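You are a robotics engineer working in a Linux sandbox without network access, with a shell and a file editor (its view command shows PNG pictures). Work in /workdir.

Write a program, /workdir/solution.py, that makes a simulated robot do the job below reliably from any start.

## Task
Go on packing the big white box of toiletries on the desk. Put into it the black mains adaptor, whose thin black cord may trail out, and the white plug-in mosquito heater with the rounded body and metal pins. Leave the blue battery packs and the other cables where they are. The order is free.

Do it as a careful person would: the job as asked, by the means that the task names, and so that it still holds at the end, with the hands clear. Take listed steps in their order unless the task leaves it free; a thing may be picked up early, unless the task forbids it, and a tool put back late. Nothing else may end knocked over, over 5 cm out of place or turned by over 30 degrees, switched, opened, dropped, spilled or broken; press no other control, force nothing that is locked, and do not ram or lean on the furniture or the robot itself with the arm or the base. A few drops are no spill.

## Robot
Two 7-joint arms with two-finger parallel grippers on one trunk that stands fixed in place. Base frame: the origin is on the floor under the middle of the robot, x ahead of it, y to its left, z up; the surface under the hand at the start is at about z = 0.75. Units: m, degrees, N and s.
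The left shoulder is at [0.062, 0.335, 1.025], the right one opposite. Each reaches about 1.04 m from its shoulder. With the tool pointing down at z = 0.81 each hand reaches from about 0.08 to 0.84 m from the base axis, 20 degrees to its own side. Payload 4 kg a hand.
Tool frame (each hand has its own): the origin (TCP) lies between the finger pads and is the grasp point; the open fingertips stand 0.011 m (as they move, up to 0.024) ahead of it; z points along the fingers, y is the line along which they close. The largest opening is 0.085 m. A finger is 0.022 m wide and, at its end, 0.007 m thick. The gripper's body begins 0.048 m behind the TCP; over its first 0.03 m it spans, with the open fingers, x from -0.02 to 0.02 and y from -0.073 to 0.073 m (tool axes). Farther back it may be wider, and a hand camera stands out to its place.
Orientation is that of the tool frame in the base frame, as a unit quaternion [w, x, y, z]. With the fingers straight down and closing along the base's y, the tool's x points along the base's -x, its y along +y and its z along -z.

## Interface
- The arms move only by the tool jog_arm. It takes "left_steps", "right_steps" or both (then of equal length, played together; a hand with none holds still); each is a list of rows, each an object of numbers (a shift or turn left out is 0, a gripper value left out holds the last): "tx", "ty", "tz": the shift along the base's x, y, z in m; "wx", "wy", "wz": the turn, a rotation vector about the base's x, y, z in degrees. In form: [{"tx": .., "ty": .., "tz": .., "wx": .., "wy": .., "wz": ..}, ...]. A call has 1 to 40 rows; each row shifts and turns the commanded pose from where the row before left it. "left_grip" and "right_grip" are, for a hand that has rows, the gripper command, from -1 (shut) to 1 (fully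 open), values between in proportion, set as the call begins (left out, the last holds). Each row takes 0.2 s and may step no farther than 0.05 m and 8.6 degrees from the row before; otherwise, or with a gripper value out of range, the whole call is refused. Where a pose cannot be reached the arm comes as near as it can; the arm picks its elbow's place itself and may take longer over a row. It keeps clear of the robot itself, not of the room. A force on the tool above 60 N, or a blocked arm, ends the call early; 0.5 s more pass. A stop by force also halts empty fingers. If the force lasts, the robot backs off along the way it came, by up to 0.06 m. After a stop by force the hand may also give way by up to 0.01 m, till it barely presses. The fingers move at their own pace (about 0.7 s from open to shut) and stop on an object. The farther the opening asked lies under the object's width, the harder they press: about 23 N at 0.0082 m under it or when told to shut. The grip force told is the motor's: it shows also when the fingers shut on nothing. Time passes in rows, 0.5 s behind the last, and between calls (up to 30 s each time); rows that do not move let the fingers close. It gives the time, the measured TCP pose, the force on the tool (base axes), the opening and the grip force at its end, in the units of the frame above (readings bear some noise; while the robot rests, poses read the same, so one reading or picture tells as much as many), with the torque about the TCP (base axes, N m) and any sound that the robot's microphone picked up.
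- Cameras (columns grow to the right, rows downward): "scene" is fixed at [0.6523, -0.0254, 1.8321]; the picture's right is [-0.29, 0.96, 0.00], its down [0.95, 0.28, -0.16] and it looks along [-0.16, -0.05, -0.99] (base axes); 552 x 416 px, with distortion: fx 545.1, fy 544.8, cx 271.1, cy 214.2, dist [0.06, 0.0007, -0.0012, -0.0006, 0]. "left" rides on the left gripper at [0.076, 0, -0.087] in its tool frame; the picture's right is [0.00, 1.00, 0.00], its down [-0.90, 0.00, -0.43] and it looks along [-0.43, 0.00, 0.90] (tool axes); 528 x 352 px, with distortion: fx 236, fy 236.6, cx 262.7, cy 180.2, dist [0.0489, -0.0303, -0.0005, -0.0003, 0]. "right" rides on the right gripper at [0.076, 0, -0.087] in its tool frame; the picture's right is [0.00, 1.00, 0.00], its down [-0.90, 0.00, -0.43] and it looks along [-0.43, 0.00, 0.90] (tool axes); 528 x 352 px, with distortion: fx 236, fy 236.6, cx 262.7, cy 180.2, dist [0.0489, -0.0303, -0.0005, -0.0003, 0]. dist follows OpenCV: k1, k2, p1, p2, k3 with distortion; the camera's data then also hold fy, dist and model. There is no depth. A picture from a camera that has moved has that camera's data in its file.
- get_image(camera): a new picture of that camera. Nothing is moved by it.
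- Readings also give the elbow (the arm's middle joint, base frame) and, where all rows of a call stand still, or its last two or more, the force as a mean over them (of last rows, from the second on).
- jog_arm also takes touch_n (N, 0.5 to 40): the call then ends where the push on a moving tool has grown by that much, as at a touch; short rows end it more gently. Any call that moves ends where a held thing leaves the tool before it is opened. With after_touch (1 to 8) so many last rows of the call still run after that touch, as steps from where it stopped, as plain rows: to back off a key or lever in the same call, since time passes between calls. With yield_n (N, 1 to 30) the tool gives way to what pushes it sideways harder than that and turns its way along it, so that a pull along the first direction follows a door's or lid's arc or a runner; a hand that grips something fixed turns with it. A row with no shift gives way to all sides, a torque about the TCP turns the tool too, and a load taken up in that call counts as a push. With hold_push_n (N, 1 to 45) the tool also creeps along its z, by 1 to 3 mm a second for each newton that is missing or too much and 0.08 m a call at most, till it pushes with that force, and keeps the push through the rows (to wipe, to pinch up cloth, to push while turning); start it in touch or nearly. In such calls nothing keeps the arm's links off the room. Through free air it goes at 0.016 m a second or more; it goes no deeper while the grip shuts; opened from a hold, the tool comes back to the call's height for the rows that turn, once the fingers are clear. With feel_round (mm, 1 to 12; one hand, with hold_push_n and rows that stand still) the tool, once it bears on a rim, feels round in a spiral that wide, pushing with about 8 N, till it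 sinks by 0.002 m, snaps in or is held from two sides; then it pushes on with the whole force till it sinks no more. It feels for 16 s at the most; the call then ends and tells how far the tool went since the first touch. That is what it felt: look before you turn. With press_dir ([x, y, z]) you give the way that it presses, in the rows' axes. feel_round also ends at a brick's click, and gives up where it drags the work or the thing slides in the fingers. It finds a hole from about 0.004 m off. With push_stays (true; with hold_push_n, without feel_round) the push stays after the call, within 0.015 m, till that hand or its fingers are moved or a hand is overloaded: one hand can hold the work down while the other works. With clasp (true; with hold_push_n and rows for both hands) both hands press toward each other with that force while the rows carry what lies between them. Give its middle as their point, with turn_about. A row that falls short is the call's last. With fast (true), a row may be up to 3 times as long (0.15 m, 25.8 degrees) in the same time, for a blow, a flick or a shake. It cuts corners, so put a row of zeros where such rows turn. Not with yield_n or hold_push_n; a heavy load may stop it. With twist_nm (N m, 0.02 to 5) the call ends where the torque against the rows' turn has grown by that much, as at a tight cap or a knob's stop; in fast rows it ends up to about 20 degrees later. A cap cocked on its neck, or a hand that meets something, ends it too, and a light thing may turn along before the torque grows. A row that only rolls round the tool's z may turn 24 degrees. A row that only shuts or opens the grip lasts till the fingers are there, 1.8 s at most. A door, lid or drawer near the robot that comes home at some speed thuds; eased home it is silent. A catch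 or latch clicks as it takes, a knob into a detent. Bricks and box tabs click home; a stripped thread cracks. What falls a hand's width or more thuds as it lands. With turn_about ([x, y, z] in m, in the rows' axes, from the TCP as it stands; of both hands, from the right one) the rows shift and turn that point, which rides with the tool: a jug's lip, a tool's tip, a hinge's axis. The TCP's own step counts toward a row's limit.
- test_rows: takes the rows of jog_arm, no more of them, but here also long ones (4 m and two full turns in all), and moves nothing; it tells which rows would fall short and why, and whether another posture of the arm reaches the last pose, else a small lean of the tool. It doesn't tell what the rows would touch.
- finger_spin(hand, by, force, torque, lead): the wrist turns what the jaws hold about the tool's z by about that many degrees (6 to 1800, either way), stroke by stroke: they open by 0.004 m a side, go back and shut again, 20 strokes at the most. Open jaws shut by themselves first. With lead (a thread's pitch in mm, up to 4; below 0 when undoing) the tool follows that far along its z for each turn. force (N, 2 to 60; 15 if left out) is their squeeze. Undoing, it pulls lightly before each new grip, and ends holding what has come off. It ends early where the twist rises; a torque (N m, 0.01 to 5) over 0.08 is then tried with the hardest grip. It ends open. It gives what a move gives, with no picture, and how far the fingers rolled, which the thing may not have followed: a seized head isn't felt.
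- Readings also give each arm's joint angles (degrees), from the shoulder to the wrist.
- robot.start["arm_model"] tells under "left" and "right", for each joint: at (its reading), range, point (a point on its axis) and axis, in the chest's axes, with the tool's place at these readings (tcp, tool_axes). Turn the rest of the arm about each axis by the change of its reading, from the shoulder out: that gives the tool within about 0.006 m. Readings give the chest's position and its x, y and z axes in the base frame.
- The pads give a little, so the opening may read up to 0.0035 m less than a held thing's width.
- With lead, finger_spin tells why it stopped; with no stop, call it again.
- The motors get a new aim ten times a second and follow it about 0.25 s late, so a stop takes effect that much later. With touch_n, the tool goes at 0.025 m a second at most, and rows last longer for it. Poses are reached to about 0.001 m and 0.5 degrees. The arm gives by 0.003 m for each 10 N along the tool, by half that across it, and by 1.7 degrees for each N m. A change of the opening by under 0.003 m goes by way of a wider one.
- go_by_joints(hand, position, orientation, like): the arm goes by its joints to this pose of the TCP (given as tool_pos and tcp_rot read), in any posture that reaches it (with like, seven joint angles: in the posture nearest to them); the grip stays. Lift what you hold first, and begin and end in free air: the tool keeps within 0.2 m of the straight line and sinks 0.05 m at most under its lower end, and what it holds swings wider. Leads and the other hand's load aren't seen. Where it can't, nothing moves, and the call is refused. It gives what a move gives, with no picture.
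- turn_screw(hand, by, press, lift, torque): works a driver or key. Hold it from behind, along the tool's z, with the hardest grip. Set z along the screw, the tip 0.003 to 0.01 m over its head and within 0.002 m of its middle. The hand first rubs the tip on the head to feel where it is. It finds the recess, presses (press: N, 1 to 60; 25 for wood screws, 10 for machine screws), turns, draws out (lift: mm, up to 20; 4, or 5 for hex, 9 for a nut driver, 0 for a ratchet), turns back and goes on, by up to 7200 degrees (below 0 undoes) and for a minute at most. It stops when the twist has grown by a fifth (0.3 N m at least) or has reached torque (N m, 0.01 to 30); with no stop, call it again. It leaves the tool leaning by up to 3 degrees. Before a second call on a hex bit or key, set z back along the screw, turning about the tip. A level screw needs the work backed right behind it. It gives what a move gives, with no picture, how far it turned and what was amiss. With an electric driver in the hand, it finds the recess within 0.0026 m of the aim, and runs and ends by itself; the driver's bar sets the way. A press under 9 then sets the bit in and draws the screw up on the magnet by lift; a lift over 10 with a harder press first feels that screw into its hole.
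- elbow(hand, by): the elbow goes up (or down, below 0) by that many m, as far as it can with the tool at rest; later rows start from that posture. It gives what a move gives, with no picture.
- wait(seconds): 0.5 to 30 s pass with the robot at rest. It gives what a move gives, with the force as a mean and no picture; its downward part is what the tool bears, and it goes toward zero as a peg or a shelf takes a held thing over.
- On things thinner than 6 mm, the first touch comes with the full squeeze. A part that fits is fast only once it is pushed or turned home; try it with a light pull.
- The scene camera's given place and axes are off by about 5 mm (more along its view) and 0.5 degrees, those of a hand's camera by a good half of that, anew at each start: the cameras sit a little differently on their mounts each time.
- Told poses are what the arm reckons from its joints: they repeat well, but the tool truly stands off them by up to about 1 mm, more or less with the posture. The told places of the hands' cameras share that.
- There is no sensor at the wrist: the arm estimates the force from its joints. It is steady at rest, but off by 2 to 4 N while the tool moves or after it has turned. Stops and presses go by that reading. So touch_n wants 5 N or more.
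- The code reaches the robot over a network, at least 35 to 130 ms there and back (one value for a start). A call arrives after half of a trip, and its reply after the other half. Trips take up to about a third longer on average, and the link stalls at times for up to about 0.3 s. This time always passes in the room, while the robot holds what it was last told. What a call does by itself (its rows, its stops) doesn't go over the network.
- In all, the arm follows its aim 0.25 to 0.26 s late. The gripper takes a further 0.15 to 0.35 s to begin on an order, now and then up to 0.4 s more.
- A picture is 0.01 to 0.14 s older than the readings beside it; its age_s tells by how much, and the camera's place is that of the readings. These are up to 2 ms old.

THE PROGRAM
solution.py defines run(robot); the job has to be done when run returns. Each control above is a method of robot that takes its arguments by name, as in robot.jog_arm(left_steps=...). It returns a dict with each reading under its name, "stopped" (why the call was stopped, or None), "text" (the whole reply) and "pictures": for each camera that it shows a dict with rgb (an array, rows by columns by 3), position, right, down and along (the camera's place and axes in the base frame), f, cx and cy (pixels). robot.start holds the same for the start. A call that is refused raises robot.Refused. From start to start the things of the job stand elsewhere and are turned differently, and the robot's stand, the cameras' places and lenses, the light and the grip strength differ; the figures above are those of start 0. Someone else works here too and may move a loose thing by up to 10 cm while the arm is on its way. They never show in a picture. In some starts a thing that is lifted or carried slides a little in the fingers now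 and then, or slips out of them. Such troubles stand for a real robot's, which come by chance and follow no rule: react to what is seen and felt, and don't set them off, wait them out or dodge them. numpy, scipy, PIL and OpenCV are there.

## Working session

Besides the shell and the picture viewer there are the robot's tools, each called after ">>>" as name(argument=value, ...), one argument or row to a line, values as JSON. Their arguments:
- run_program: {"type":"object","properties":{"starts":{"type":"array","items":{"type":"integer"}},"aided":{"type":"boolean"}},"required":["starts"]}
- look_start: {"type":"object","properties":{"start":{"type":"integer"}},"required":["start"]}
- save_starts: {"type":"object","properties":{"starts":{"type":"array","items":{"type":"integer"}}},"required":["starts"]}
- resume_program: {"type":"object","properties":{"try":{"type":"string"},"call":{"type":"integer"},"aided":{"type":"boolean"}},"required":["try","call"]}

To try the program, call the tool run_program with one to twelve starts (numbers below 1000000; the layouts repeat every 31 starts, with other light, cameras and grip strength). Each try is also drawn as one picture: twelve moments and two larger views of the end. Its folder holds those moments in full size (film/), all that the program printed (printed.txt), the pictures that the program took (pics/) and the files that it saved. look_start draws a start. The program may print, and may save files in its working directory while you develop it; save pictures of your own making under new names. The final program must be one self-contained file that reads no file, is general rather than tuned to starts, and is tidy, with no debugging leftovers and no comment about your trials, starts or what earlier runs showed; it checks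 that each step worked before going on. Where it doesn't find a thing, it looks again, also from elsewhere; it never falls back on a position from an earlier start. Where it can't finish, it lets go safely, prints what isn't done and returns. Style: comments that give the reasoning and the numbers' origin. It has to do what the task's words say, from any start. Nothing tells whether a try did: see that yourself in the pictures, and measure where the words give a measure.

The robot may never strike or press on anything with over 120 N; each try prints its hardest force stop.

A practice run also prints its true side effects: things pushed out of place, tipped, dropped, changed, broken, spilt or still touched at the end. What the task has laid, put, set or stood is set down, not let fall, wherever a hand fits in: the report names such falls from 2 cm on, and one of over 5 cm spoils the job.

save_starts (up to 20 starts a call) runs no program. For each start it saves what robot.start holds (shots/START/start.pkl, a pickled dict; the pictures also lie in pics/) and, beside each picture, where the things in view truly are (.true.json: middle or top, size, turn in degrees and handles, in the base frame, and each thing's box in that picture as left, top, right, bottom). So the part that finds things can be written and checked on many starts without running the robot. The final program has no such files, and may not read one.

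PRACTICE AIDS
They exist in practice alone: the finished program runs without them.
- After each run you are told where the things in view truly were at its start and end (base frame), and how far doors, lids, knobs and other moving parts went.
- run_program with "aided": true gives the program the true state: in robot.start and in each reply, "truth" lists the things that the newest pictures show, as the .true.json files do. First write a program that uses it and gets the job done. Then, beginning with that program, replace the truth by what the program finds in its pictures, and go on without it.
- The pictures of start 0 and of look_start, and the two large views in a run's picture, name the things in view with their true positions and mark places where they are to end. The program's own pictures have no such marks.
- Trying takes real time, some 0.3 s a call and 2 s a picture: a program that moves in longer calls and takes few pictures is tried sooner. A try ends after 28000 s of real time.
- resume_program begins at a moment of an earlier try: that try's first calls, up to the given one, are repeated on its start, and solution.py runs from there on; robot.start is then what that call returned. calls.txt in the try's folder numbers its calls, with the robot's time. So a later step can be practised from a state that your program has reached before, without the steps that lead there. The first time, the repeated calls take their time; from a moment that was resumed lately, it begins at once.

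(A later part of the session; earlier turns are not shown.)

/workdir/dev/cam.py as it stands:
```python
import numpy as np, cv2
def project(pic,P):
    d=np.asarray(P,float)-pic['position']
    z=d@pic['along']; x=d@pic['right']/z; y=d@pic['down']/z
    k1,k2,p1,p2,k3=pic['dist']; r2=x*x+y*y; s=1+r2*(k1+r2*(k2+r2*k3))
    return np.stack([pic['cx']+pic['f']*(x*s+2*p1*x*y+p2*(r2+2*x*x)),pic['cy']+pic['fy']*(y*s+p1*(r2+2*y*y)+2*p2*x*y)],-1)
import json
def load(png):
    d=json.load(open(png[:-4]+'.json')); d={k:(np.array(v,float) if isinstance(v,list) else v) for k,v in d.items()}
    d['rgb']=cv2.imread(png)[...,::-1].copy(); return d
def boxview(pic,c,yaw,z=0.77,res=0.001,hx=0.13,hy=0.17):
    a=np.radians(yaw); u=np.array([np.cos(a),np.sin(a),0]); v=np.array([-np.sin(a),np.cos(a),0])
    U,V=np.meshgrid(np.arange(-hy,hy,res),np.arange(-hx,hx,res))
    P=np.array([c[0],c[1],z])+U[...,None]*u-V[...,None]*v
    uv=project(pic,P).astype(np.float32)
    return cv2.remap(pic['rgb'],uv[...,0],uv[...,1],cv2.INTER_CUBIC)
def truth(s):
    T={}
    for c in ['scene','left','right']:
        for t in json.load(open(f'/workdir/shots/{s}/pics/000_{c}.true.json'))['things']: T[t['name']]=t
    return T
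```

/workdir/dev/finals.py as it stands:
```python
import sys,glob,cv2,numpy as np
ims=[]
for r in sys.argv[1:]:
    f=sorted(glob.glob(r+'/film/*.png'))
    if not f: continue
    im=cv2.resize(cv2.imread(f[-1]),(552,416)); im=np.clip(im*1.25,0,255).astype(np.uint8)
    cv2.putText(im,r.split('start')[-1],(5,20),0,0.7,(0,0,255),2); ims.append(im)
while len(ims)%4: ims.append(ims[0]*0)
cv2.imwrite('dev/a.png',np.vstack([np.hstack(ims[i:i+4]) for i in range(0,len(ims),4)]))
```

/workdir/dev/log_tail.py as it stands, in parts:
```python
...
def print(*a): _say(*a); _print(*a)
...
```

```bash
cd /workdir && sed -n 800,1173p solution.py
```

```text
                self.travel(hand, park_pose(hand), within=0.05)
            self.unwind(hand)

    def sink(self, hand, pose, z, force, step=0.005):
        """Over to above the pose, then down to z or until something is touched. True if it is."""
        for _ in range(4):    # a joint at its end cuts such a call short; the arm then finds another posture
            legs = [(raised(pose, self.pose(hand).position[2]), 0.005), (raised(pose, z), step)]
            if self.jog({hand: self.rows(hand, legs)}, touch_n=force):
                return True
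            if self.off(hand, raised(pose, z)) < 0.005:
                return False
        raise Setback(f"the {hand} arm does not get down to its pose")

    def set_opening(self, hand, opening):
        self.jog({hand: [STILL]}, **{hand + "_grip": grip_command(opening)})


# ---------------------------------------------------------------- the job

SURE = 0.55      # from close above the things match by 0.75 to 0.9, anything else by under 0.5
BOX_SEEN = 0.45  # the rim scores 0.6 to 1 where it is, under 0.3 elsewhere
FRESH = 20.0     # seconds for which a map of the contents holds; the soft pouch in the box shifts
TRIES = 6
VANTAGES = [(0.55, 0.15), (0.55, -0.15), (0.78, 0.33), (0.78, -0.33), (0.36, 0.15), (0.36, -0.15), (0.88, 0.0)]


def nearer_hand(xy):
    return "left" if xy[1] > 0 else "right"


def apart(a, b):
    """How far two poses of the box differ, as a share of what the task allows."""
    return max(np.linalg.norm(a.xy - b.xy) / 0.05, abs(a.yaw - b.yaw) / 30)


class Packer:
    def __init__(self, robot):
        self.arms = Arms(robot)
        self.overview = [View(camera, robot.start["pictures"][camera], robot.start) for camera in ("scene", *SIDE)]
        self.box = None
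        self.home = None    # the pose that the box belongs in
        self.contents, self.mapped_at = None, -np.inf
        self.tried = []     # the grips that were chosen for the thing in hand
        self.without = {}   # by a thing's name: the contents when it was last seen on the desk
        self.held = None    # while a thing is in the fingers: the hand, and the pose where it took it
        self.packed = np.zeros(CELLS.shape[:2], bool)    # the cells where things were set down

    # ---- finding

    def look_from_above(self, hand, xy, eye_z=1.07, yaws=(135, 180, 90)):
        """The camera's view is wide, so a look from short of the pose serves too."""
        self.arms.approach(hand, viewing_pose(hand, np.asarray(xy), eye_z, yaws), FULL_OPENING, within=0.05)
        return self.arms.look(hand)

    def adopt_box(self, box, error=0.0):
        """Take over a good sighting of the box, unless it differs by less than that camera's error."""
        if box.score < BOX_SEEN:
            return False
        if self.box is None:
            self.box = self.home = box
        # Its two ends are alike, and the map of the contents has to keep its own.
        box = box._replace(yaw=self.box.yaw + wrap(box.yaw - self.box.yaw, 180))
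        if apart(box, self.box) > 0.9:    # so far at one go, it is somebody else's doing, and stays
            self.home = box
        if np.linalg.norm(box.xy - self.box.xy) > error or abs(box.yaw - self.box.yaw) > 3:
            self.box = box
        return True

    def check_box(self, view):
        """The box may have been moved: it has to be seen where it is thought to be, or anew."""
        if not self.adopt_box(fit_box(view, self.box, 0.015)[0]):
            scene = self.arms.look("scene")
            if not (self.adopt_box(fit_box(scene, self.box, 0.018)[0], 0.018)
                    or self.adopt_box(search_box(scene)) or self.adopt_box(search_box(view))):
                raise Setback("the box is out of sight")

    def searching_views(self):
        """Pictures of the desk, ever more thorough: the latest overview, a new one with the arms
        out of the way (for three guesses), and then the hands' views from all over the desk."""
        yield self.overview
        self.arms.park()
        self.overview = [self.arms.look(camera) for camera in ("scene", *SIDE)]
        self.adopt_box(search_box(self.overview[0]), 0.018)
        yield from [self.overview] * 3
        for vantage in VANTAGES:
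            yield [self.look_from_above(nearer_hand(vantage), vantage, 1.15, (180, 135))]

    def find_on_desk(self, kind):
        """Look from close above at each likely place. None if the thing is nowhere on the desk."""
        shun = []
        for views in self.searching_views():
            if self.box is None and not self.adopt_box(search_box(views[0])):
                continue
            guess = guess_thing(views, kind, self.box, shun)
            if guess.score > 0.25:
                view = self.look_from_above(nearer_hand(guess.xy), guess.xy)
                self.check_box(view)
                thing = find_thing(view, kind, self.box, guess.xy)
                if thing.score > SURE:
                    return thing
                shun.append(guess.xy)
        if self.box is None:
            raise Setback("the box is not to be found")
        return None

    def see_again(self, view, thing):
        """The thing in a new picture: where it was, or where someone has moved it since."""
        seen = fit_thing(view, thing, self.box)
        if seen.score > SURE and np.linalg.norm(seen.xy - thing.xy) < 0.01 and abs(seen.yaw - thing.yaw) < 10:
            return seen
        seen = find_thing(view, thing.kind, self.box, thing.xy)
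        # From very near, the lamp's sheen or a finger can blur the outline. A weak match at the
        # old place shows that it is still there, and the earlier look tells best how it lies.
        return thing if 0.3 < seen.score <= SURE and np.linalg.norm(seen.xy - thing.xy) < 0.012 else seen

    def inspect_box(self, hand):
        """Map the contents from four points, far enough apart for heights to some 0.002."""
        views = []
        for x, y in ((-0.02, 0.06), (0.03, 0.0), (-0.02, -0.06), (-0.02, 0.0)):
            views.append(self.look_from_above(hand, self.box.xy + [x, y * SIDE[hand]], 1.08, (180,)))
            if len(views) == 1:
                self.check_box(views[0])
        if not self.adopt_box(measure_box(views, self.box)):
            raise Setback("the box was not in the same place in all pictures")
        self.contents, self.mapped_at = map_contents(views, self.box), self.arms.readings["time_s"]

    # ---- picking up

    def choose(self, thing):
        """The best plan that the arm can follow, or None."""
        if not possible_grips(thing, self.box):
            return None
        if self.arms.readings["time_s"] - self.mapped_at > FRESH:
            self.inspect_box(nearer_hand(self.box.xy + 0.5 * thing.xy))
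        self.without[thing.kind.name] = self.contents
        if thing.kind is HEATER:    # the adaptor follows, most likely with its cord toward the robot
            later = guess_thing(self.overview, ADAPTOR, self.box, [])._replace(lie=ADAPTOR.lies[0], yaw=180.0)
            plans = plans_leaving_room(self.contents, self.box, thing, later)
        else:
            plans = ranked_plans(self.contents, self.box, thing)
        self.arms.park()    # the test of a plan minds the other arm, and the posture that it starts from
        # A grip (hand, turn and pitch) that has failed twice gives way to the others.
        for plan in sorted(plans, key=lambda p: self.tried.count(p.grip[:3]) // 2):
            hand, take = plan.grip.hand, grasp_pose(thing, plan.grip)
            above, give = raised(take, CARRY_Z), release_pose(self.box, plan.place, plan.grip)
            if self.arms.can_follow(hand, [above, take, above, raised(give, CARRY_Z), give]):
                self.tried.append(plan.grip[:3])
                return plan
        return None

    def slide_clear(self, thing):
        """Too near the wall for the open hand: press on it with shut fingers and draw it away."""
        nudges = np.eye(2) * 0.001
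        away = box_distance(self.box, thing.xy + nudges) - box_distance(self.box, thing.xy - nudges)
        away /= np.linalg.norm(away)
        yaw = np.degrees(np.arctan2(away[1], away[0]))    # the hand leans away from the wall
        fingertip = tool_axes(yaw, CAMERA_TILT) @ [-0.011, 0, tip_ahead(0)]
        pose = Pose(at_height(thing.xy, DESK_Z + thing.lie.height) - fingertip, yaw, CAMERA_TILT)
        hand = min(SIDE, key=lambda h: (max(strain(h, *pose), 0.5), h != nearer_hand(thing.xy)))
        if strain(hand, *pose) > 1 or wall_clearance(self.box, pose, 0.0) < 0.004:
            raise Setback(f"no hand gets at the {thing.kind.name}")
        self.arms.travel(hand, raised(pose, CARRY_Z), FULL_OPENING)
        seen = self.see_again(self.arms.look(hand), thing)
        if np.linalg.norm(seen.xy - thing.xy) > 0.01:
            return seen
        self.arms.set_opening(hand, 0.0)
        self.land(hand, pose, pose.position[2] - 0.012)
        start = self.arms.pose(hand)
        if abs(start.position[2] - pose.position[2]) > 0.009:
            raise Setback(f"the fingers did not land on the {thing.kind.name}")
        # The pads' rubber holds better on the thing than the thing does on the desk.
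        goal = start._replace(position=start.position + at_height(0.04 * away, 0.0))
        self.arms.jog({hand: self.arms.rows(hand, [(goal, 0.005)])}, hold_push_n=LIGHT_TOUCH, press_dir=[0.0, 0.0, -1.0])
        self.arms.rise(hand)
        self.arms.set_opening(hand, FULL_OPENING)
        return find_thing(self.arms.look(hand), thing.kind, self.box, thing.xy)

    def go_down_to(self, thing, grip):
        """Bring the open fingers round the thing, looking from above and again from just over it.
        Gives the thing as last seen, and whether the hand went all the way."""
        hand, above = grip.hand, raised(grasp_pose(thing, grip), CARRY_Z)
        if self.arms.off(hand, above) > 0.004 or abs(self.arms.width(hand) - grip.opening) > 0.003:
            self.arms.travel(hand, above, grip.opening)
        for gap in (0.045, 0.0):
            view = self.arms.look(hand)
            if gap:
                self.check_box(view)
            seen = self.see_again(view, thing)
            pose = grasp_pose(seen, grip)
            if (seen.score < SURE or seen.lie is not thing.lie or np.linalg.norm(seen.xy - thing.xy) > 0.012
                    or abs(wrap(seen.yaw - thing.yaw)) > 12 or wall_clearance(self.box, pose, grip.opening) < 0.003):
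                return seen, False
            thing = seen
            if self.arms.sink(hand, pose, pose.position[2] + gap, FIRM_TOUCH):
                raise Setback(f"the hand met something on its way down to the {thing.kind.name}")
        return thing, True

    def pick_up(self, thing):
        for _ in range(TRIES):
            if thing.score < SURE:
                break
            plan = self.choose(thing)
            if plan is None:
                thing = self.slide_clear(thing)
                continue
            hand = plan.grip.hand
            thing, arrived = self.go_down_to(thing, plan.grip)
            if arrived:
                self.held = hand, self.arms.pose(hand)
                self.arms.set_opening(hand, 0.0)
                # The pads give by up to 0.0035; a pad on the pins reads much wider.
                if abs(self.arms.width(hand) - width_of(thing.lie)) > 0.006:
                    raise Setback(f"the fingers did not close on the {thing.kind.name}'s body")
                self.arms.rise(hand)
                self.check_hold()
                return thing, plan
        raise Setback(f"the {thing.kind.name} is not where it was seen")

    # ---- setting down

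    def check_hold(self):
        if self.held and self.arms.width(self.held[0]) < 0.012:    # narrower than any part but cord and pins
            raise Setback("it slipped out of the fingers")

    def land(self, hand, pose, lowest):
        """Down to just above a pose and then on, gently, until something bears the hand."""
        self.arms.sink(hand, pose, pose.position[2] + 0.012, FIRM_TOUCH)
        self.check_hold()
        self.arms.sink(hand, pose, lowest, LIGHT_TOUCH, step=0.002)
        self.check_hold()

    def let_go(self, hand):
        opening = min(self.arms.width(hand) + RELEASE, FULL_OPENING)
        self.arms.set_opening(hand, opening)
        if self.arms.width(hand) < opening - 0.004:    # they open late at times
            self.arms.set_opening(hand, opening)
        self.held = None
        self.arms.rise(hand)

    def put_in(self, thing, grip, place):
        """Set the held thing down at that place, or else at the next best. Gives the place."""
        hand, shun = grip.hand, []
        for _ in range(4):
            planned = release_pose(self.box, place, grip)
            if self.arms.can_follow(hand, [raised(planned, CARRY_Z), planned]):
                self.arms.travel(hand, raised(planned, CARRY_Z))
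                self.check_hold()
                self.check_box(self.arms.look(hand))
                pose = release_pose(self.box, place, grip)
                if np.linalg.norm(pose.position - planned.position) > 0.02:    # the box has moved
                    continue
                self.land(hand, pose, FLOOR_Z + grip.offset[2] - 0.003)
                # Much too high, it is the hand that has met something, and the thing would fall.
                if self.arms.pose(hand).position[2] < pose.position[2] + 0.018:
                    self.let_go(hand)
                    return place
                self.arms.rise(hand)
            shun.append(place)
            place = best_place(self.contents, self.box, thing, grip, rest_maps(self.contents, thing), shun)
            if place is None:
                break
        raise Setback(f"the {thing.kind.name} finds no place in the box")

    def free_hands(self):
        """After a setback: what is still held goes back to where it was taken from."""
        if not self.held:
            return
        hand, pose = self.held
        self.arms.wait(1.0)    # fingers that have lost their thing take 0.7 s to shut
        if self.arms.width(hand) > 0.002 and self.arms.off(hand, pose) > 0.01:
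            self.arms.travel(hand, raised(pose, CARRY_Z))
            self.arms.sink(hand, pose, pose.position[2] + 0.012, FIRM_TOUCH)
            self.arms.sink(hand, pose, pose.position[2] - 0.003, LIGHT_TOUCH, step=0.002)
        self.let_go(hand)

    # ---- the whole of it

    def has_arrived(self, kind, hand, where=True):
        """Whether the box holds the thing, by a new map of it against the one from before."""
        self.inspect_box(hand)
        return kind.name in self.without and heap_grew(self.without[kind.name], self.contents, kind, where)

    def try_packing(self, kind):
        """True if the thing is then seen in the box."""
        self.free_hands()
        thing = self.find_on_desk(kind)
        if thing is None:    # it may have slipped out over the box
            return self.has_arrived(kind, nearer_hand(self.box.xy))
        thing, plan = self.pick_up(thing)
        place = self.put_in(thing, plan.grip, plan.place)
        distance = np.linalg.norm(CELLS - place.xy, axis=-1)
        self.packed |= distance < 0.04    # half the length of the longer body
        if kind is ADAPTOR:    # looked for after the hand has left, in case the cord hung on a finger
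            self.arms.park()
            view = self.arms.look("scene")
            self.check_box(view)
            if dark_body_at(view, self.box, place):
                return True
        return self.has_arrived(kind, plan.grip.hand, distance < 0.06)

    def comes_to_rest(self, looks):
        """Watch the box, with that many looks at most, until all in it lies still. The soft pouch
        can go on shifting its neighbours for minutes; so after half of the looks it is enough
        that the packed things have lain still for three in a row."""
        self.arms.park()
        view, calm = self.arms.look("scene"), 0
        for count in range(looks):
            self.arms.wait(2.0)
            before, view = view, self.arms.look("scene")
            self.check_box(view)
            calm = 0 if stirred(before, view, self.box, self.packed) else calm + 1
            if not stirred(before, view, self.box) or (calm >= 3 and count >= looks / 2):
                return True
        return False

    def draw_box_to(self, goal):
        """Take the box by the middle of a wall and slide it. The wall that faces the way is the
        best, since the pads bear little torque; leaning along the wall, the hand reaches farther."""
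        ways = []
        for hand, facing, turn, pitch in product(SIDE, (0, 90, 180, 270), (-90, 90), (0, 25)):
            normal = turn2(facing)[:, 0]
            take, give = (Pose(at_height(out_of(box, normal * BOX_HALF), RIM_Z - 0.005), box.yaw + facing + turn, pitch)
                          for box in (self.box, goal))
            effort = max(strain(hand, *raised(pose, CARRY_Z)) for pose in (take, give))
            swing = abs(own_yaw(hand, give.yaw) - own_yaw(hand, take.yaw))
            if effort < 1 and swing < 90:
                ways.append((0.02 * effort - abs(into(self.box, goal.xy) @ normal), hand, take, give))
        if not ways:
            raise Setback("no hand gets at the box's rim")
        _, hand, take, give = min(ways, key=lambda way: way[0])
        self.arms.travel(hand, raised(take, CARRY_Z), 0.045)
        if not self.arms.sink(hand, take, take.position[2], FIRM_TOUCH):
            self.arms.set_opening(hand, 0.0)
            self.arms.jog({hand: self.arms.rows(hand, [(give, 0.005)], angle=2.0)}, touch_n=25.0)
            self.let_go(hand)

    def leave_in_order(self):
        """Wait until the things lie still, with the box where it belongs: the pouch can walk it
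        over the desk little by little."""
        home, still = self.home, self.comes_to_rest(48)
        for looks in (12, 4, 2):    # ever less time for it to wander off again
            if apart(home, self.box) > 0.8:
                self.draw_box_to(home)
                still = self.comes_to_rest(looks)
        if apart(home, self.box) > 1:
            raise Setback("the box does not stay in its place")
        if not still:
            raise Setback("things in the box are still shifting")


def run(robot):
    packer, undone = Packer(robot), []
    # The heater first: the adaptor's cord sweeps over the desk and then lies across the rim.
    for kind in (HEATER, ADAPTOR):
        packer.tried.clear()
        for _ in range(TRIES):
            try:
                if packer.try_packing(kind):
                    print(f"The {kind.name} lies in the box.")
                    break
                print(f"The {kind.name} is not seen in the box.")
            except (Setback, robot.Refused) as setback:
                print(f"Setback with the {kind.name}: {setback}.")
        else:
            undone.append(f"the {kind.name} is not known to be in the box")
    try:
        packer.free_hands()
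        packer.arms.park()
        if packer.box is not None:
            packer.leave_in_order()
    except (Setback, robot.Refused) as setback:
        undone.append(str(setback))
    for what in undone:
        print(f"Not done: {what}.")
```

```bash
cd /workdir && cat dev/picseq.py && python3 dev/picseq.py runs/035_start982843 0.715 -0.004 -90 4 && cp dev/a.png dev/b.png && python3 dev/finals.py runs/035_* && echo ok
```

```text
# top-down crops of the box from the pictures saved with a run: RUN x y yaw every
import sys,glob,json; sys.path.insert(0,'/workdir/dev')
import numpy as np,cv2
from cam import boxview
r=sys.argv[1]; xy=np.array([float(sys.argv[2]),float(sys.argv[3])]); yaw=float(sys.argv[4]); dt=float(sys.argv[5])
T={int(l.split()[0]):float(l.split()[1]) for l in open(r+'/calls.txt')}; T[0]=0
ims=[];last=-99
for f in sorted(glob.glob(r+'/pics/*.json')):
    p=json.load(open(f)); p={k:(np.array(v) if isinstance(v,list) else v) for k,v in p.items()}
    p['rgb']=cv2.imread(f[:-4]+'png')[...,::-1].copy(); n=int(f.split('/')[-1][:3]); t=T.get(n-1,0)
    if 'scene' not in f and np.linalg.norm(p['position'][:2]-xy)>0.16: continue
    if t-last<dt: continue
    last=t
    im=boxview(p,xy,yaw,0.77,0.001,0.12,0.16)[...,::-1]
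    im=np.clip(im*(170/np.percentile(im,80)),0,255).astype(np.uint8).copy()
    cv2.putText(im,'#%d %.0fs'%(n,t),(3,14),0,0.5,(0,0,255),2); ims.append(im)
while len(ims)%6: ims.append(ims[0]*0)
cv2.imwrite('dev/a.png',np.vstack([np.hstack(ims[i:i+6]) for i in range(0,len(ims),6)]))
ok
```

View /workdir/dev/b.png

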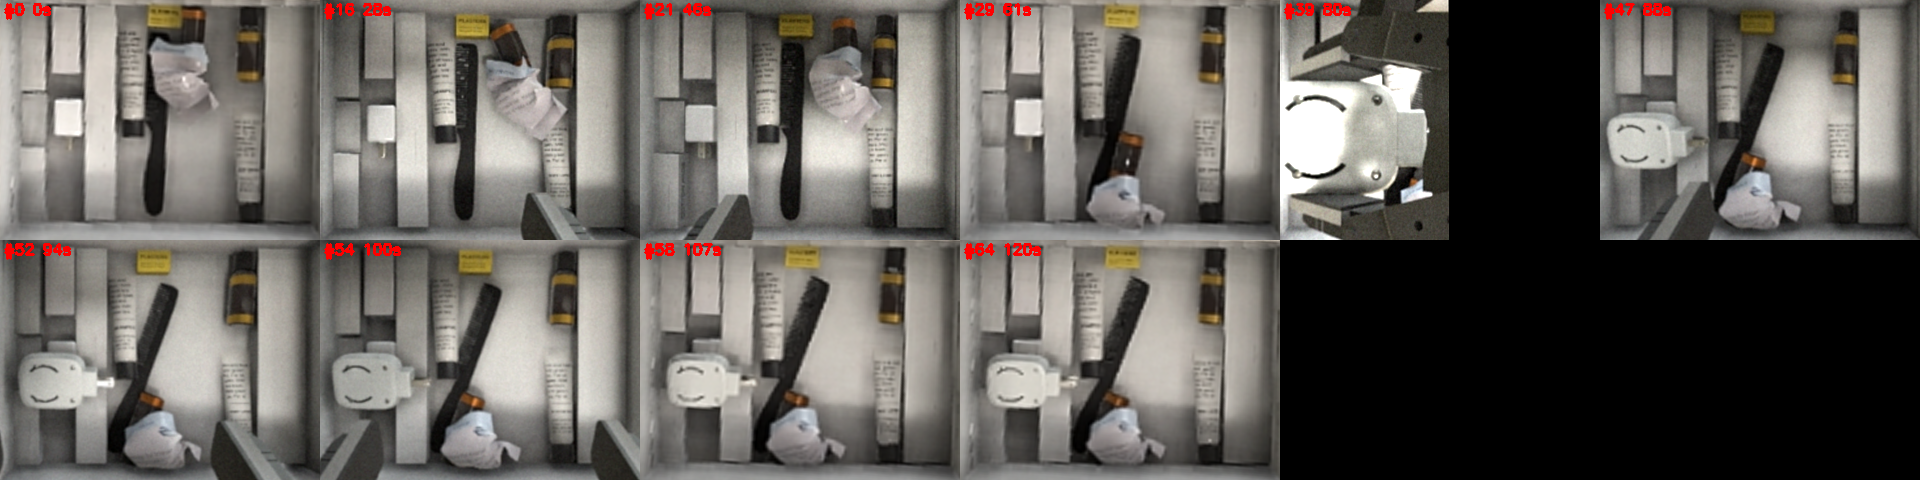

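View /workdir/dev/a.png

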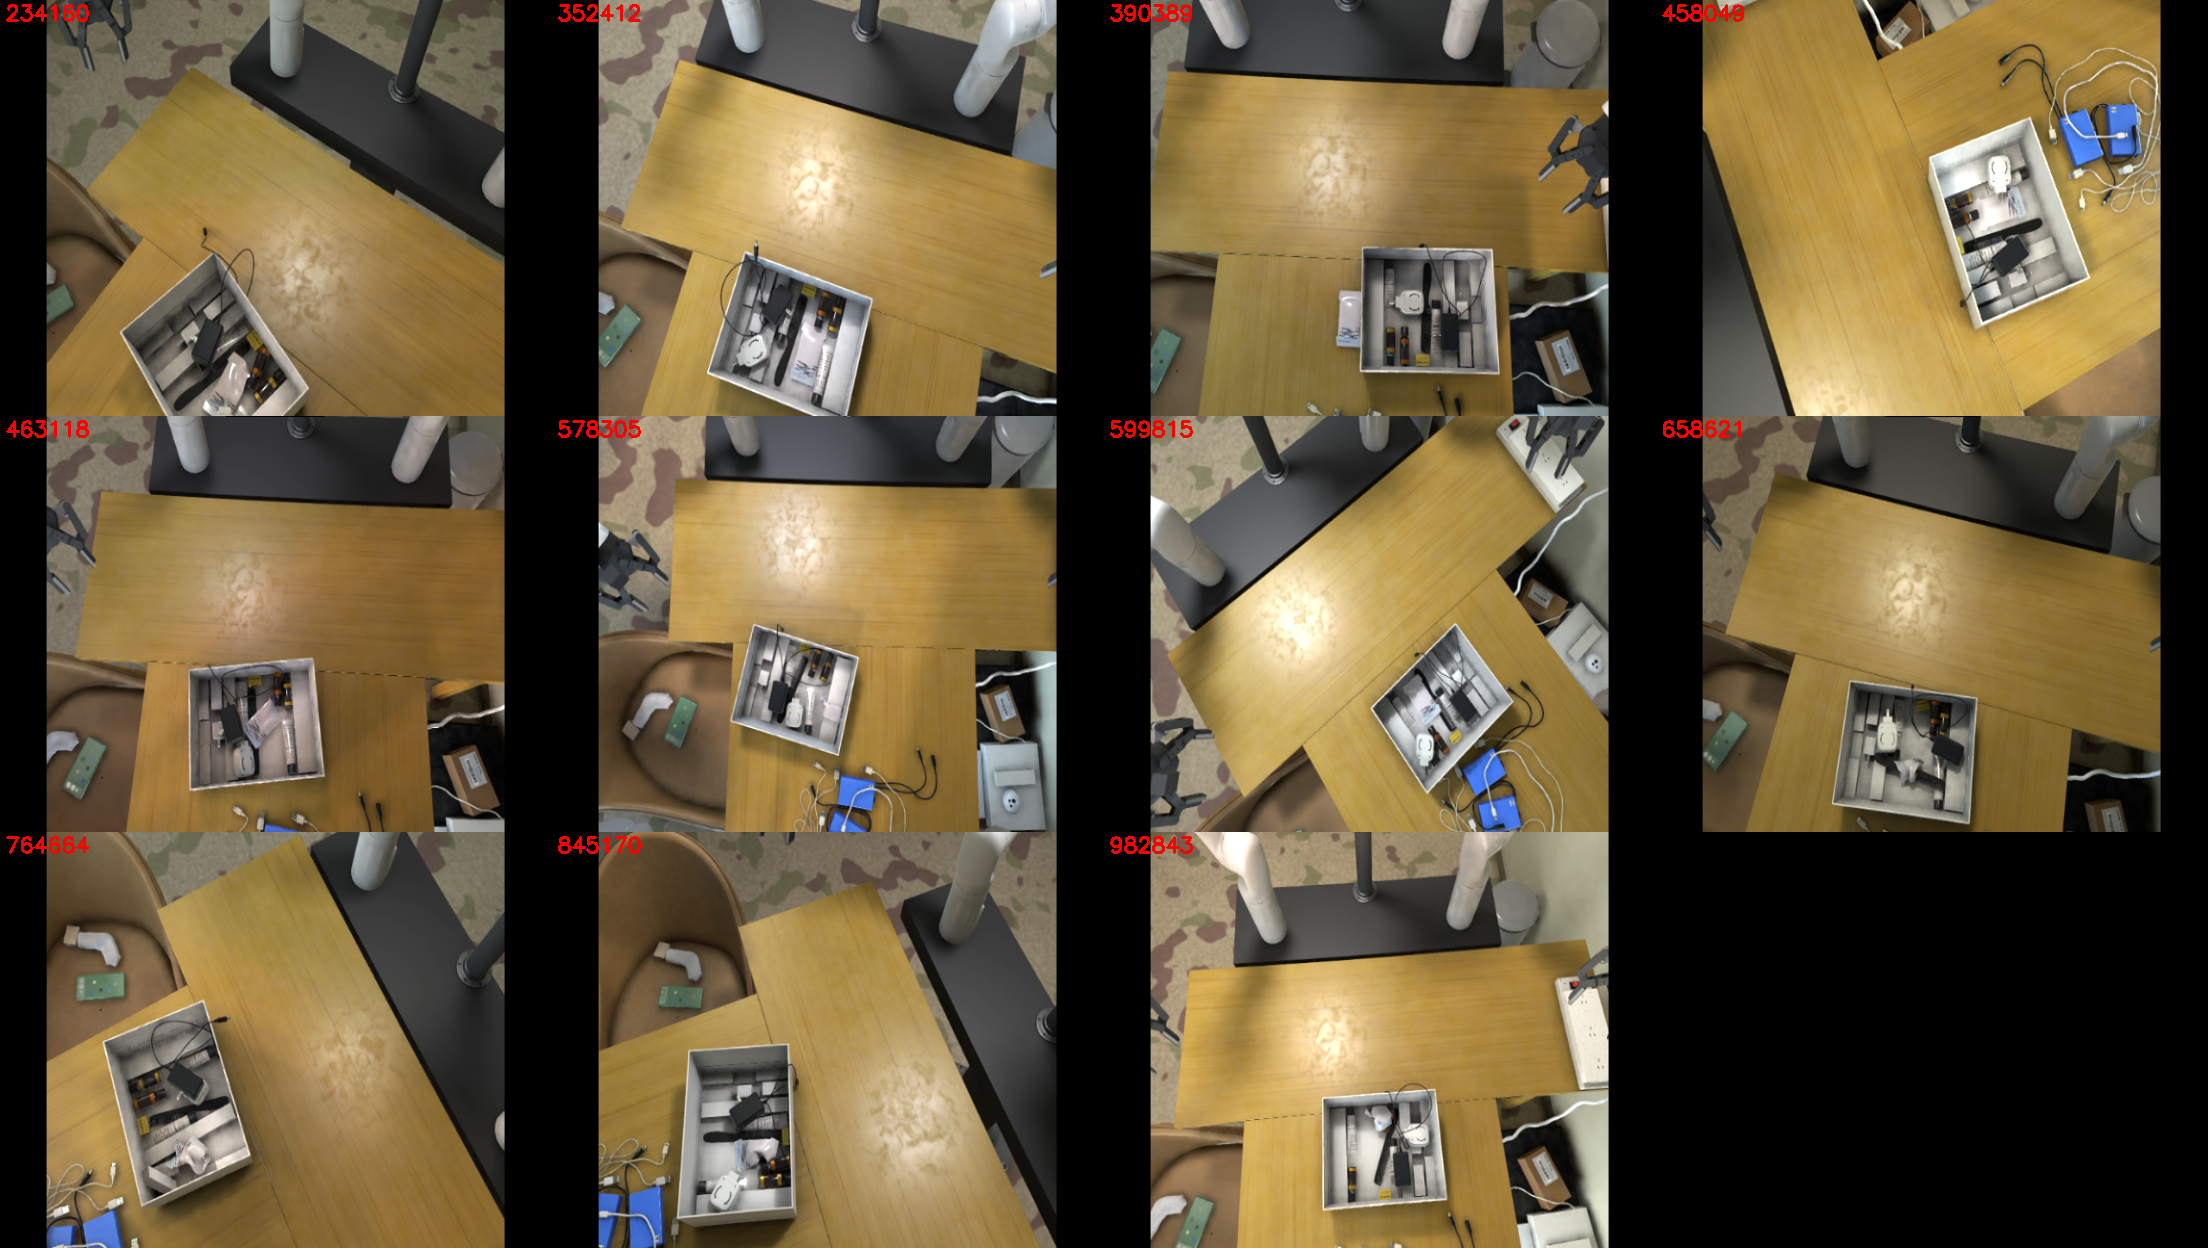

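```bash
cd /workdir && python3 - <<'E'
import glob,re,random,cv2,numpy as np
used={int(re.search(r'start(\d+)',d).group(1)) for d in glob.glob('runs/*_start*')}|{int(d.split('/')[-1]) for d in glob.glob('shots/*') if d.split('/')[-1].isdigit()}
random.seed(36)
out=[]
for L in (1,2,3,5,7,8,10,11,12,14,15,25,20,22,23,29):
    while True:
        s=random.randrange(100000,999999)
        if s%31==L and s not in used: out.append(s); break
print(out)
fs=sorted(glob.glob('runs/035_start390389/pics/*scene.png')); print(fs)
cv2.imwrite('dev/a.png',np.hstack([cv2.imread(fs[0]),cv2.imread(fs[-1])]))
E
```

```text
[121862, 675926, 276678, 498950, 472602, 283348, 815806, 425610, 588547, 663321, 543476, 874163, 800781, 343037, 871402, 119751]
['runs/035_start390389/pics/000_scene.png', 'runs/035_start390389/pics/004_scene.png', 'runs/035_start390389/pics/058_scene.png', 'runs/035_start390389/pics/064_scene.png', 'runs/035_start390389/pics/090_scene.png', 'runs/035_start390389/pics/091_scene.png', 'runs/035_start390389/pics/093_scene.png']
```

View /workdir/dev/a.png

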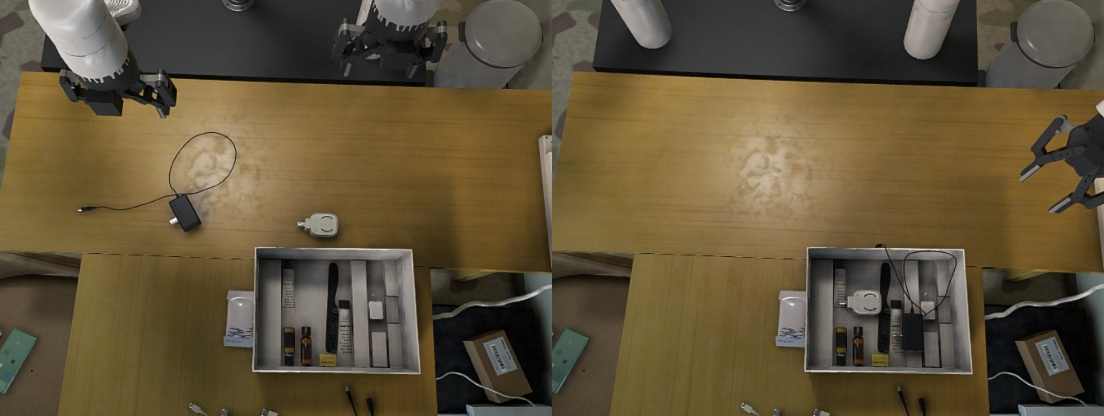

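>>> run_program(
  starts=[121862,675926,276678,498950,472602,283348,815806,425610,588547,663321,543476,874163],
)

```text
start 121862: the program ran to its end; ended at 106 s after 60 calls; force stops 0; side effects: none; picture: runs/036_start121862/film.png
truly, at the start (base frame, m): black mains adaptor middle [0.564, -0.144, 0.765], turned -92.0 degrees; big white box middle [0.785, 0.029, 0.812], turned -75.0 degrees; white plug-in mosquito heater middle [0.58, 0.158, 0.764], turned -90.0 degrees; black cord of the mains adaptor middle [0.474, -0.147, 0.756]; barrel plug of the mains adaptor middle [0.562, -0.353, 0.754], turned -169.0 degrees; cap of the body lotion tube middle [0.713, -0.077, 0.767], turned -74.0 degrees
truly, at the end (base frame, m): black mains adaptor middle [0.804, 0.078, 0.789], turned 16.0 degrees; big white box middle [0.785, 0.029, 0.812], turned -75.0 degrees; white plug-in mosquito heater middle [0.874, -0.054, 0.787], turned -75.0 degrees
The mosquito heater lies in the box.
The mains adaptor lies in the box.

start 675926: the program ran to its end; ended at 117 s after 61 calls; force stops 0; side effects: none; picture: runs/036_start675926/film.png
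truly, at the start (base frame, m): black mains adaptor middle [0.514, -0.144, 0.765], turned -92.0 degrees; big white box middle [0.745, 0.031, 0.812], turned -84.0 degrees; white plug-in mosquito heater middle [0.53, 0.158, 0.764], turned -90.0 degrees; white carton of cotton pads middle [0.66, 0.156, 0.762], turned -84.0 degrees; black cord of the mains adaptor middle [0.424, -0.147, 0.756]
truly, at the end (base frame, m): black mains adaptor middle [0.777, 0.08, 0.79], turned -56.0 degrees; big white box middle [0.745, 0.031, 0.812], turned -84.0 degrees; white plug-in mosquito heater middle [0.738, -0.057, 0.779], turned 96.0 degrees; thick white supply flex middle [0.664, 0.662, 0.738]
The mosquito heater lies in the box.
The mains adaptor lies in the box.

start 276678: the program ran to its end; ended at 216 s after 126 calls; force stops 0; side effects: none; picture: runs/036_start276678/film.png
truly, at the start (base frame, m): black mains adaptor middle [0.514, -0.094, 0.765], turned -92.0 degrees; big white box middle [0.745, 0.076, 0.812], turned -86.0 degrees; white plug-in mosquito heater middle [0.53, 0.208, 0.764], turned -90.0 degrees; black cord of the mains adaptor middle [0.424, -0.097, 0.756]; barrel plug of the mains adaptor middle [0.512, -0.303, 0.754], turned -169.0 degrees; cap of the body lotion tube middle [0.655, -0.015, 0.767], turned -85.0 degrees
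truly, at the end (base frame, m): black mains adaptor middle [0.748, 0.162, 0.794], turned -6.0 degrees; big white box middle [0.745, 0.076, 0.812], turned -86.0 degrees; white plug-in mosquito heater middle [0.739, -0.006, 0.777], turned 88.0 degrees; black cord of the mains adaptor middle [0.651, 0.137, 0.827]; white carton of cotton pads middle [0.664, 0.204, 0.762], turned -86.0 degrees
The mosquito heater lies in the box.
The mains adaptor lies in the box.

start 498950: the program ran to its end; ended at 135 s after 67 calls; force stops 0; side effects: none; picture: runs/036_start498950/film.png
truly, at the start (base frame, m): black mains adaptor middle [0.564, -0.094, 0.765], turned -92.0 degrees; big white box middle [0.772, 0.017, 0.812], turned -96.0 degrees; white plug-in mosquito heater middle [0.58, 0.208, 0.764], turned -90.0 degrees; black cord of the mains adaptor middle [0.474, -0.097, 0.756]; cap of the body lotion tube middle [0.667, -0.057, 0.767], turned -95.0 degrees; barrel plug of the mains adaptor middle [0.562, -0.303, 0.754], turned -169.0 degrees
truly, at the end (base frame, m): black mains adaptor middle [0.799, 0.053, 0.775], turned -96.0 degrees; big white box middle [0.773, 0.023, 0.812], turned -96.0 degrees; white plug-in mosquito heater middle [0.757, -0.019, 0.774], turned -169.0 degrees
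The mosquito heater lies in the box.
The mains adaptor lies in the box.

start 472602: the program ran to its end; ended at 113 s after 73 calls; force stops 0; side effects: none; picture: runs/036_start472602/film.png
truly, at the start (base frame, m): black mains adaptor middle [0.514, -0.144, 0.765], turned -92.0 degrees; big white box middle [0.765, 0.047, 0.812], turned -94.0 degrees; white plug-in mosquito heater middle [0.53, 0.158, 0.764], turned -90.0 degrees; black cord of the mains adaptor middle [0.424, -0.147, 0.756]; barrel plug of the mains adaptor middle [0.512, -0.353, 0.754], turned -169.0 degrees; white carton of cotton pads middle [0.703, 0.185, 0.762], turned -94.0 degrees
truly, at the end (base frame, m): black mains adaptor middle [0.806, 0.08, 0.789], turned -3.0 degrees; big white box middle [0.765, 0.047, 0.812], turned -94.0 degrees; white plug-in mosquito heater middle [0.822, -0.043, 0.79], turned -144.0 degrees; thick white supply flex middle [0.664, 0.662, 0.738]; black cord of the mains adaptor middle [0.702, 0.122, 0.825]
The mosquito heater lies in the box.
The mains adaptor lies in the box.

start 283348: the program ran to its end; ended at 149 s after 87 calls; force stops 0; side effects: none; picture: runs/036_start283348/film.png
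truly, at the start (base frame, m): black mains adaptor middle [0.514, -0.194, 0.765], turned -92.0 degrees; big white box middle [0.754, -0.089, 0.812], turned 97.0 degrees; white plug-in mosquito heater middle [0.53, 0.108, 0.764], turned -90.0 degrees; cap of the toner bottle middle [0.644, -0.018, 0.765], turned -80.0 degrees; brown bottle of toner middle [0.676, -0.013, 0.765], turned -80.0 degrees; black cord of the mains adaptor middle [0.424, -0.197, 0.756]; brown bottle of hair oil middle [0.69, -0.058, 0.766], turned -122.0 degrees
truly, at the end (base frame, m): black mains adaptor middle [0.791, -0.153, 0.787], turned 88.0 degrees; big white box middle [0.754, -0.089, 0.812], turned 97.0 degrees; white plug-in mosquito heater middle [0.805, -0.062, 0.767], turned -171.0 degrees; barrel plug of the mains adaptor middle [0.568, -0.219, 0.756], turned 134.0 degrees; black cord of the mains adaptor middle [0.633, -0.151, 0.82]; thick white supply flex middle [0.664, 0.612, 0.738]; white carton of thread middle [0.704, -0.23, 0.762], turned 97.0 degrees; red switch of the socket block middle [0.33, 0.655, 0.778], turned to -12.0 degrees (shut -12.0, open 12.0); white carton of cotton buds middle [0.692, -0.198, 0.765], turned 98.0 degrees
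truly, parts that move: red switch of the socket block turns from -12 (shut) to 12 (open) degrees: -12 at the start, -12 to -12 on the way, -12 at the end
The mosquito heater lies in the box.
Setback with the mains adaptor: an arm was stopped: stopped in row 4 (right hand): the held thing left the tool; the commanded pose is now the measured one.
The mains adaptor lies in the box.

start 815806: the program ran to its end; ended at 159 s after 85 calls; force stops 0; side effects: none; picture: runs/036_start815806/film.png
truly, at the start (base frame, m): black mains adaptor middle [0.514, -0.144, 0.765], turned -92.0 degrees; big white box middle [0.724, 0.034, 0.812], turned -85.0 degrees; white plug-in mosquito heater middle [0.53, 0.158, 0.764], turned -90.0 degrees; white carton of cotton pads middle [0.642, 0.161, 0.762], turned -85.0 degrees; black cord of the mains adaptor middle [0.424, -0.147, 0.756]; white usb charger middle [0.704, 0.13, 0.766], turned 4.0 degrees; flat white carton of floss middle [0.707, 0.167, 0.758], turned -85.0 degrees; cap of the shampoo tube middle [0.706, 0.067, 0.767], turned -85.0 degrees
truly, at the end (base frame, m): black mains adaptor middle [0.689, -0.006, 0.771], turned 63.0 degrees; big white box middle [0.724, 0.034, 0.812], turned -85.0 degrees; white plug-in mosquito heater middle [0.716, 0.077, 0.788], turned -23.0 degrees; thick white supply flex middle [0.664, 0.662, 0.738]
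The mosquito heater lies in the box.
The mains adaptor lies in the box.

start 425610: the program ran to its end; ended at 135 s after 69 calls; force stops 0; side effects: none; picture: runs/036_start425610/film.png
truly, at the start (base frame, m): black mains adaptor middle [0.564, -0.144, 0.765], turned -92.0 degrees; big white box middle [0.753, 0.053, 0.812], turned -91.0 degrees; white plug-in mosquito heater middle [0.58, 0.158, 0.764], turned -90.0 degrees; black cord of the mains adaptor middle [0.474, -0.147, 0.756]; cap of the body lotion tube middle [0.655, -0.031, 0.767], turned -89.0 degrees; barrel plug of the mains adaptor middle [0.562, -0.353, 0.754], turned -169.0 degrees; white carton of cotton pads middle [0.683, 0.187, 0.762], turned -91.0 degrees; white tube of body lotion middle [0.708, -0.031, 0.76], turned -89.0 degrees
truly, at the end (base frame, m): black mains adaptor middle [0.774, 0.122, 0.791], turned -82.0 degrees; big white box middle [0.753, 0.053, 0.812], turned -91.0 degrees; white plug-in mosquito heater middle [0.733, -0.035, 0.78], turned 89.0 degrees; black cord of the mains adaptor middle [0.667, 0.12, 0.822]; white carton of cotton pads middle [0.684, 0.187, 0.762], turned -91.0 degrees
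The mosquito heater lies in the box.
The mains adaptor lies in the box.

start 588547: the program ran to its end; ended at 118 s after 60 calls; force stops 0; side effects: shampoo on the floor; shampoo/cap on the floor; cap pouch on the floor; shampoo was pushed out of place; cap pouch was pushed out of place; shampoo does not stay where it was left; picture: runs/036_start588547/film.png
truly, at the start (base frame, m): black mains adaptor middle [0.564, -0.144, 0.765], turned -92.0 degrees; big white box middle [0.798, 0.04, 0.812], turned 90.0 degrees; white plug-in mosquito heater middle [0.58, 0.158, 0.764], turned -90.0 degrees
truly, at the end (base frame, m): black mains adaptor middle [0.848, 0.017, 0.791], turned 98.0 degrees; big white box middle [0.798, 0.042, 0.812], turned 91.0 degrees; white plug-in mosquito heater middle [0.8, -0.041, 0.789], turned 107.0 degrees; red switch of the socket block middle [0.38, 0.705, 0.778], turned to -12.0 degrees (shut -12.0, open 12.0)
truly, parts that move: red switch of the socket block turns from -12 (shut) to 12 (open) degrees: -12 at the start, -12 to -12 on the way, -12 at the end
The mosquito heater lies in the box.
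The mains adaptor lies in the box.

start 663321: the program ran to its end; ended at 145 s after 85 calls; force stops 0; side effects: none; picture: runs/036_start663321/film.png
truly, at the start (base frame, m): black mains adaptor middle [0.514, -0.194, 0.765], turned -92.0 degrees; big white box middle [0.714, 0.094, 0.813], turned -84.0 degrees; white plug-in mosquito heater middle [0.53, 0.108, 0.764], turned -90.0 degrees; white carton of cotton pads middle [0.63, 0.221, 0.763], turned -84.0 degrees; cap of the body lotion tube middle [0.625, 0.016, 0.768], turned -89.0 degrees; white usb charger middle [0.693, 0.191, 0.766], turned 95.0 degrees; cap of the shampoo tube middle [0.696, 0.127, 0.767], turned -85.0 degrees; flat white carton of floss middle [0.695, 0.227, 0.758], turned -84.0 degrees; slim white toothbrush carton middle [0.709, 0.16, 0.763], turned -84.0 degrees; black cord of the mains adaptor middle [0.424, -0.197, 0.756]; black comb middle [0.703, 0.104, 0.756], turned -88.0 degrees; white tube of body lotion middle [0.678, 0.016, 0.761], turned -89.0 degrees
truly, at the end (base frame, m): black mains adaptor middle [0.758, 0.151, 0.789], turned 99.0 degrees; big white box middle [0.724, 0.097, 0.816], turned -81.0 degrees; white plug-in mosquito heater middle [0.733, 0.05, 0.772], turned 99.0 degrees; black cord of the mains adaptor middle [0.637, 0.224, 0.8]; barrel plug of the mains adaptor middle [0.597, 0.265, 0.756], turned -47.0 degrees; white carton of cotton pads middle [0.632, 0.217, 0.763], turned -81.0 degrees; thick white supply flex middle [0.664, 0.612, 0.738]; flat white carton of floss middle [0.696, 0.227, 0.758], turned -81.0 degrees; white usb charger middle [0.698, 0.188, 0.767], turned 99.0 degrees
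The mosquito heater lies in the box.
The mains adaptor lies in the box.

start 543476: the program ran to its end; ended at 115 s after 59 calls; force stops 0; side effects: none; picture: runs/036_start543476/film.png
truly, at the start (base frame, m): black mains adaptor middle [0.564, -0.144, 0.765], turned -92.0 degrees; big white box middle [0.762, 0.027, 0.812], turned 86.0 degrees; white plug-in mosquito heater middle [0.58, 0.158, 0.764], turned -90.0 degrees; black cord of the mains adaptor middle [0.474, -0.147, 0.756]; white carton of cotton buds middle [0.681, -0.07, 0.765], turned 88.0 degrees; white carton of thread middle [0.687, -0.102, 0.762], turned 86.0 degrees; barrel plug of the mains adaptor middle [0.562, -0.353, 0.754], turned -169.0 degrees; small yellow pack of plasters middle [0.664, 0.042, 0.759], turned 91.0 degrees; white tube of shampoo middle [0.714, 0.0, 0.766], turned -81.0 degrees
truly, at the end (base frame, m): black mains adaptor middle [0.823, 0.106, 0.79], turned 116.0 degrees; big white box middle [0.762, 0.027, 0.812], turned 86.0 degrees; white plug-in mosquito heater middle [0.732, -0.039, 0.79], turned 23.0 degrees
The mosquito heater lies in the box.
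The mains adaptor lies in the box.

start 874163: the program ran to its end; ended at 206 s after 117 calls; force stops 0; side effects: none; picture: runs/036_start874163/film.png
truly, at the start (base frame, m): black mains adaptor middle [0.514, -0.094, 0.765], turned -92.0 degrees; big white box middle [0.707, 0.138, 0.812], turned 84.0 degrees; white plug-in mosquito heater middle [0.53, 0.208, 0.764], turned -90.0 degrees; black cord of the mains adaptor middle [0.424, -0.097, 0.756]; white carton of thread middle [0.627, 0.011, 0.762], turned 84.0 degrees; white carton of cotton buds middle [0.623, 0.046, 0.765], turned 84.0 degrees; barrel plug of the mains adaptor middle [0.512, -0.303, 0.754], turned -169.0 degrees; flat white carton of floss middle [0.699, 0.004, 0.758], turned 85.0 degrees; white tube of shampoo middle [0.663, 0.112, 0.762], turned 86.0 degrees; slim white toothbrush carton middle [0.723, 0.092, 0.79], turned 167.0 degrees
truly, at the end (base frame, m): black mains adaptor middle [0.7, 0.073, 0.796], turned 82.0 degrees; big white box middle [0.705, 0.138, 0.812], turned 84.0 degrees; white plug-in mosquito heater middle [0.691, 0.061, 0.767], turned 95.0 degrees; cap of the toner bottle middle [0.617, 0.232, 0.765], turned -121.0 degrees; brown bottle of toner middle [0.645, 0.215, 0.765], turned -121.0 degrees; broad white shoe cloth carton middle [0.717, 0.26, 0.762], turned 84.0 degrees; brown bottle of hair oil middle [0.634, 0.191, 0.765], turned 66.0 degrees; slim white toothbrush carton middle [0.725, 0.206, 0.786], turned -146.0 degrees; small yellow pack of plasters middle [0.608, 0.169, 0.759], turned 84.0 degrees; cap of the hair oil bottle middle [0.664, 0.178, 0.765], turned 66.0 degrees; white usb charger middle [0.684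, 0.168, 0.767], turned 156.0 degrees
The mosquito heater lies in the box.
The mains adaptor lies in the box.
```

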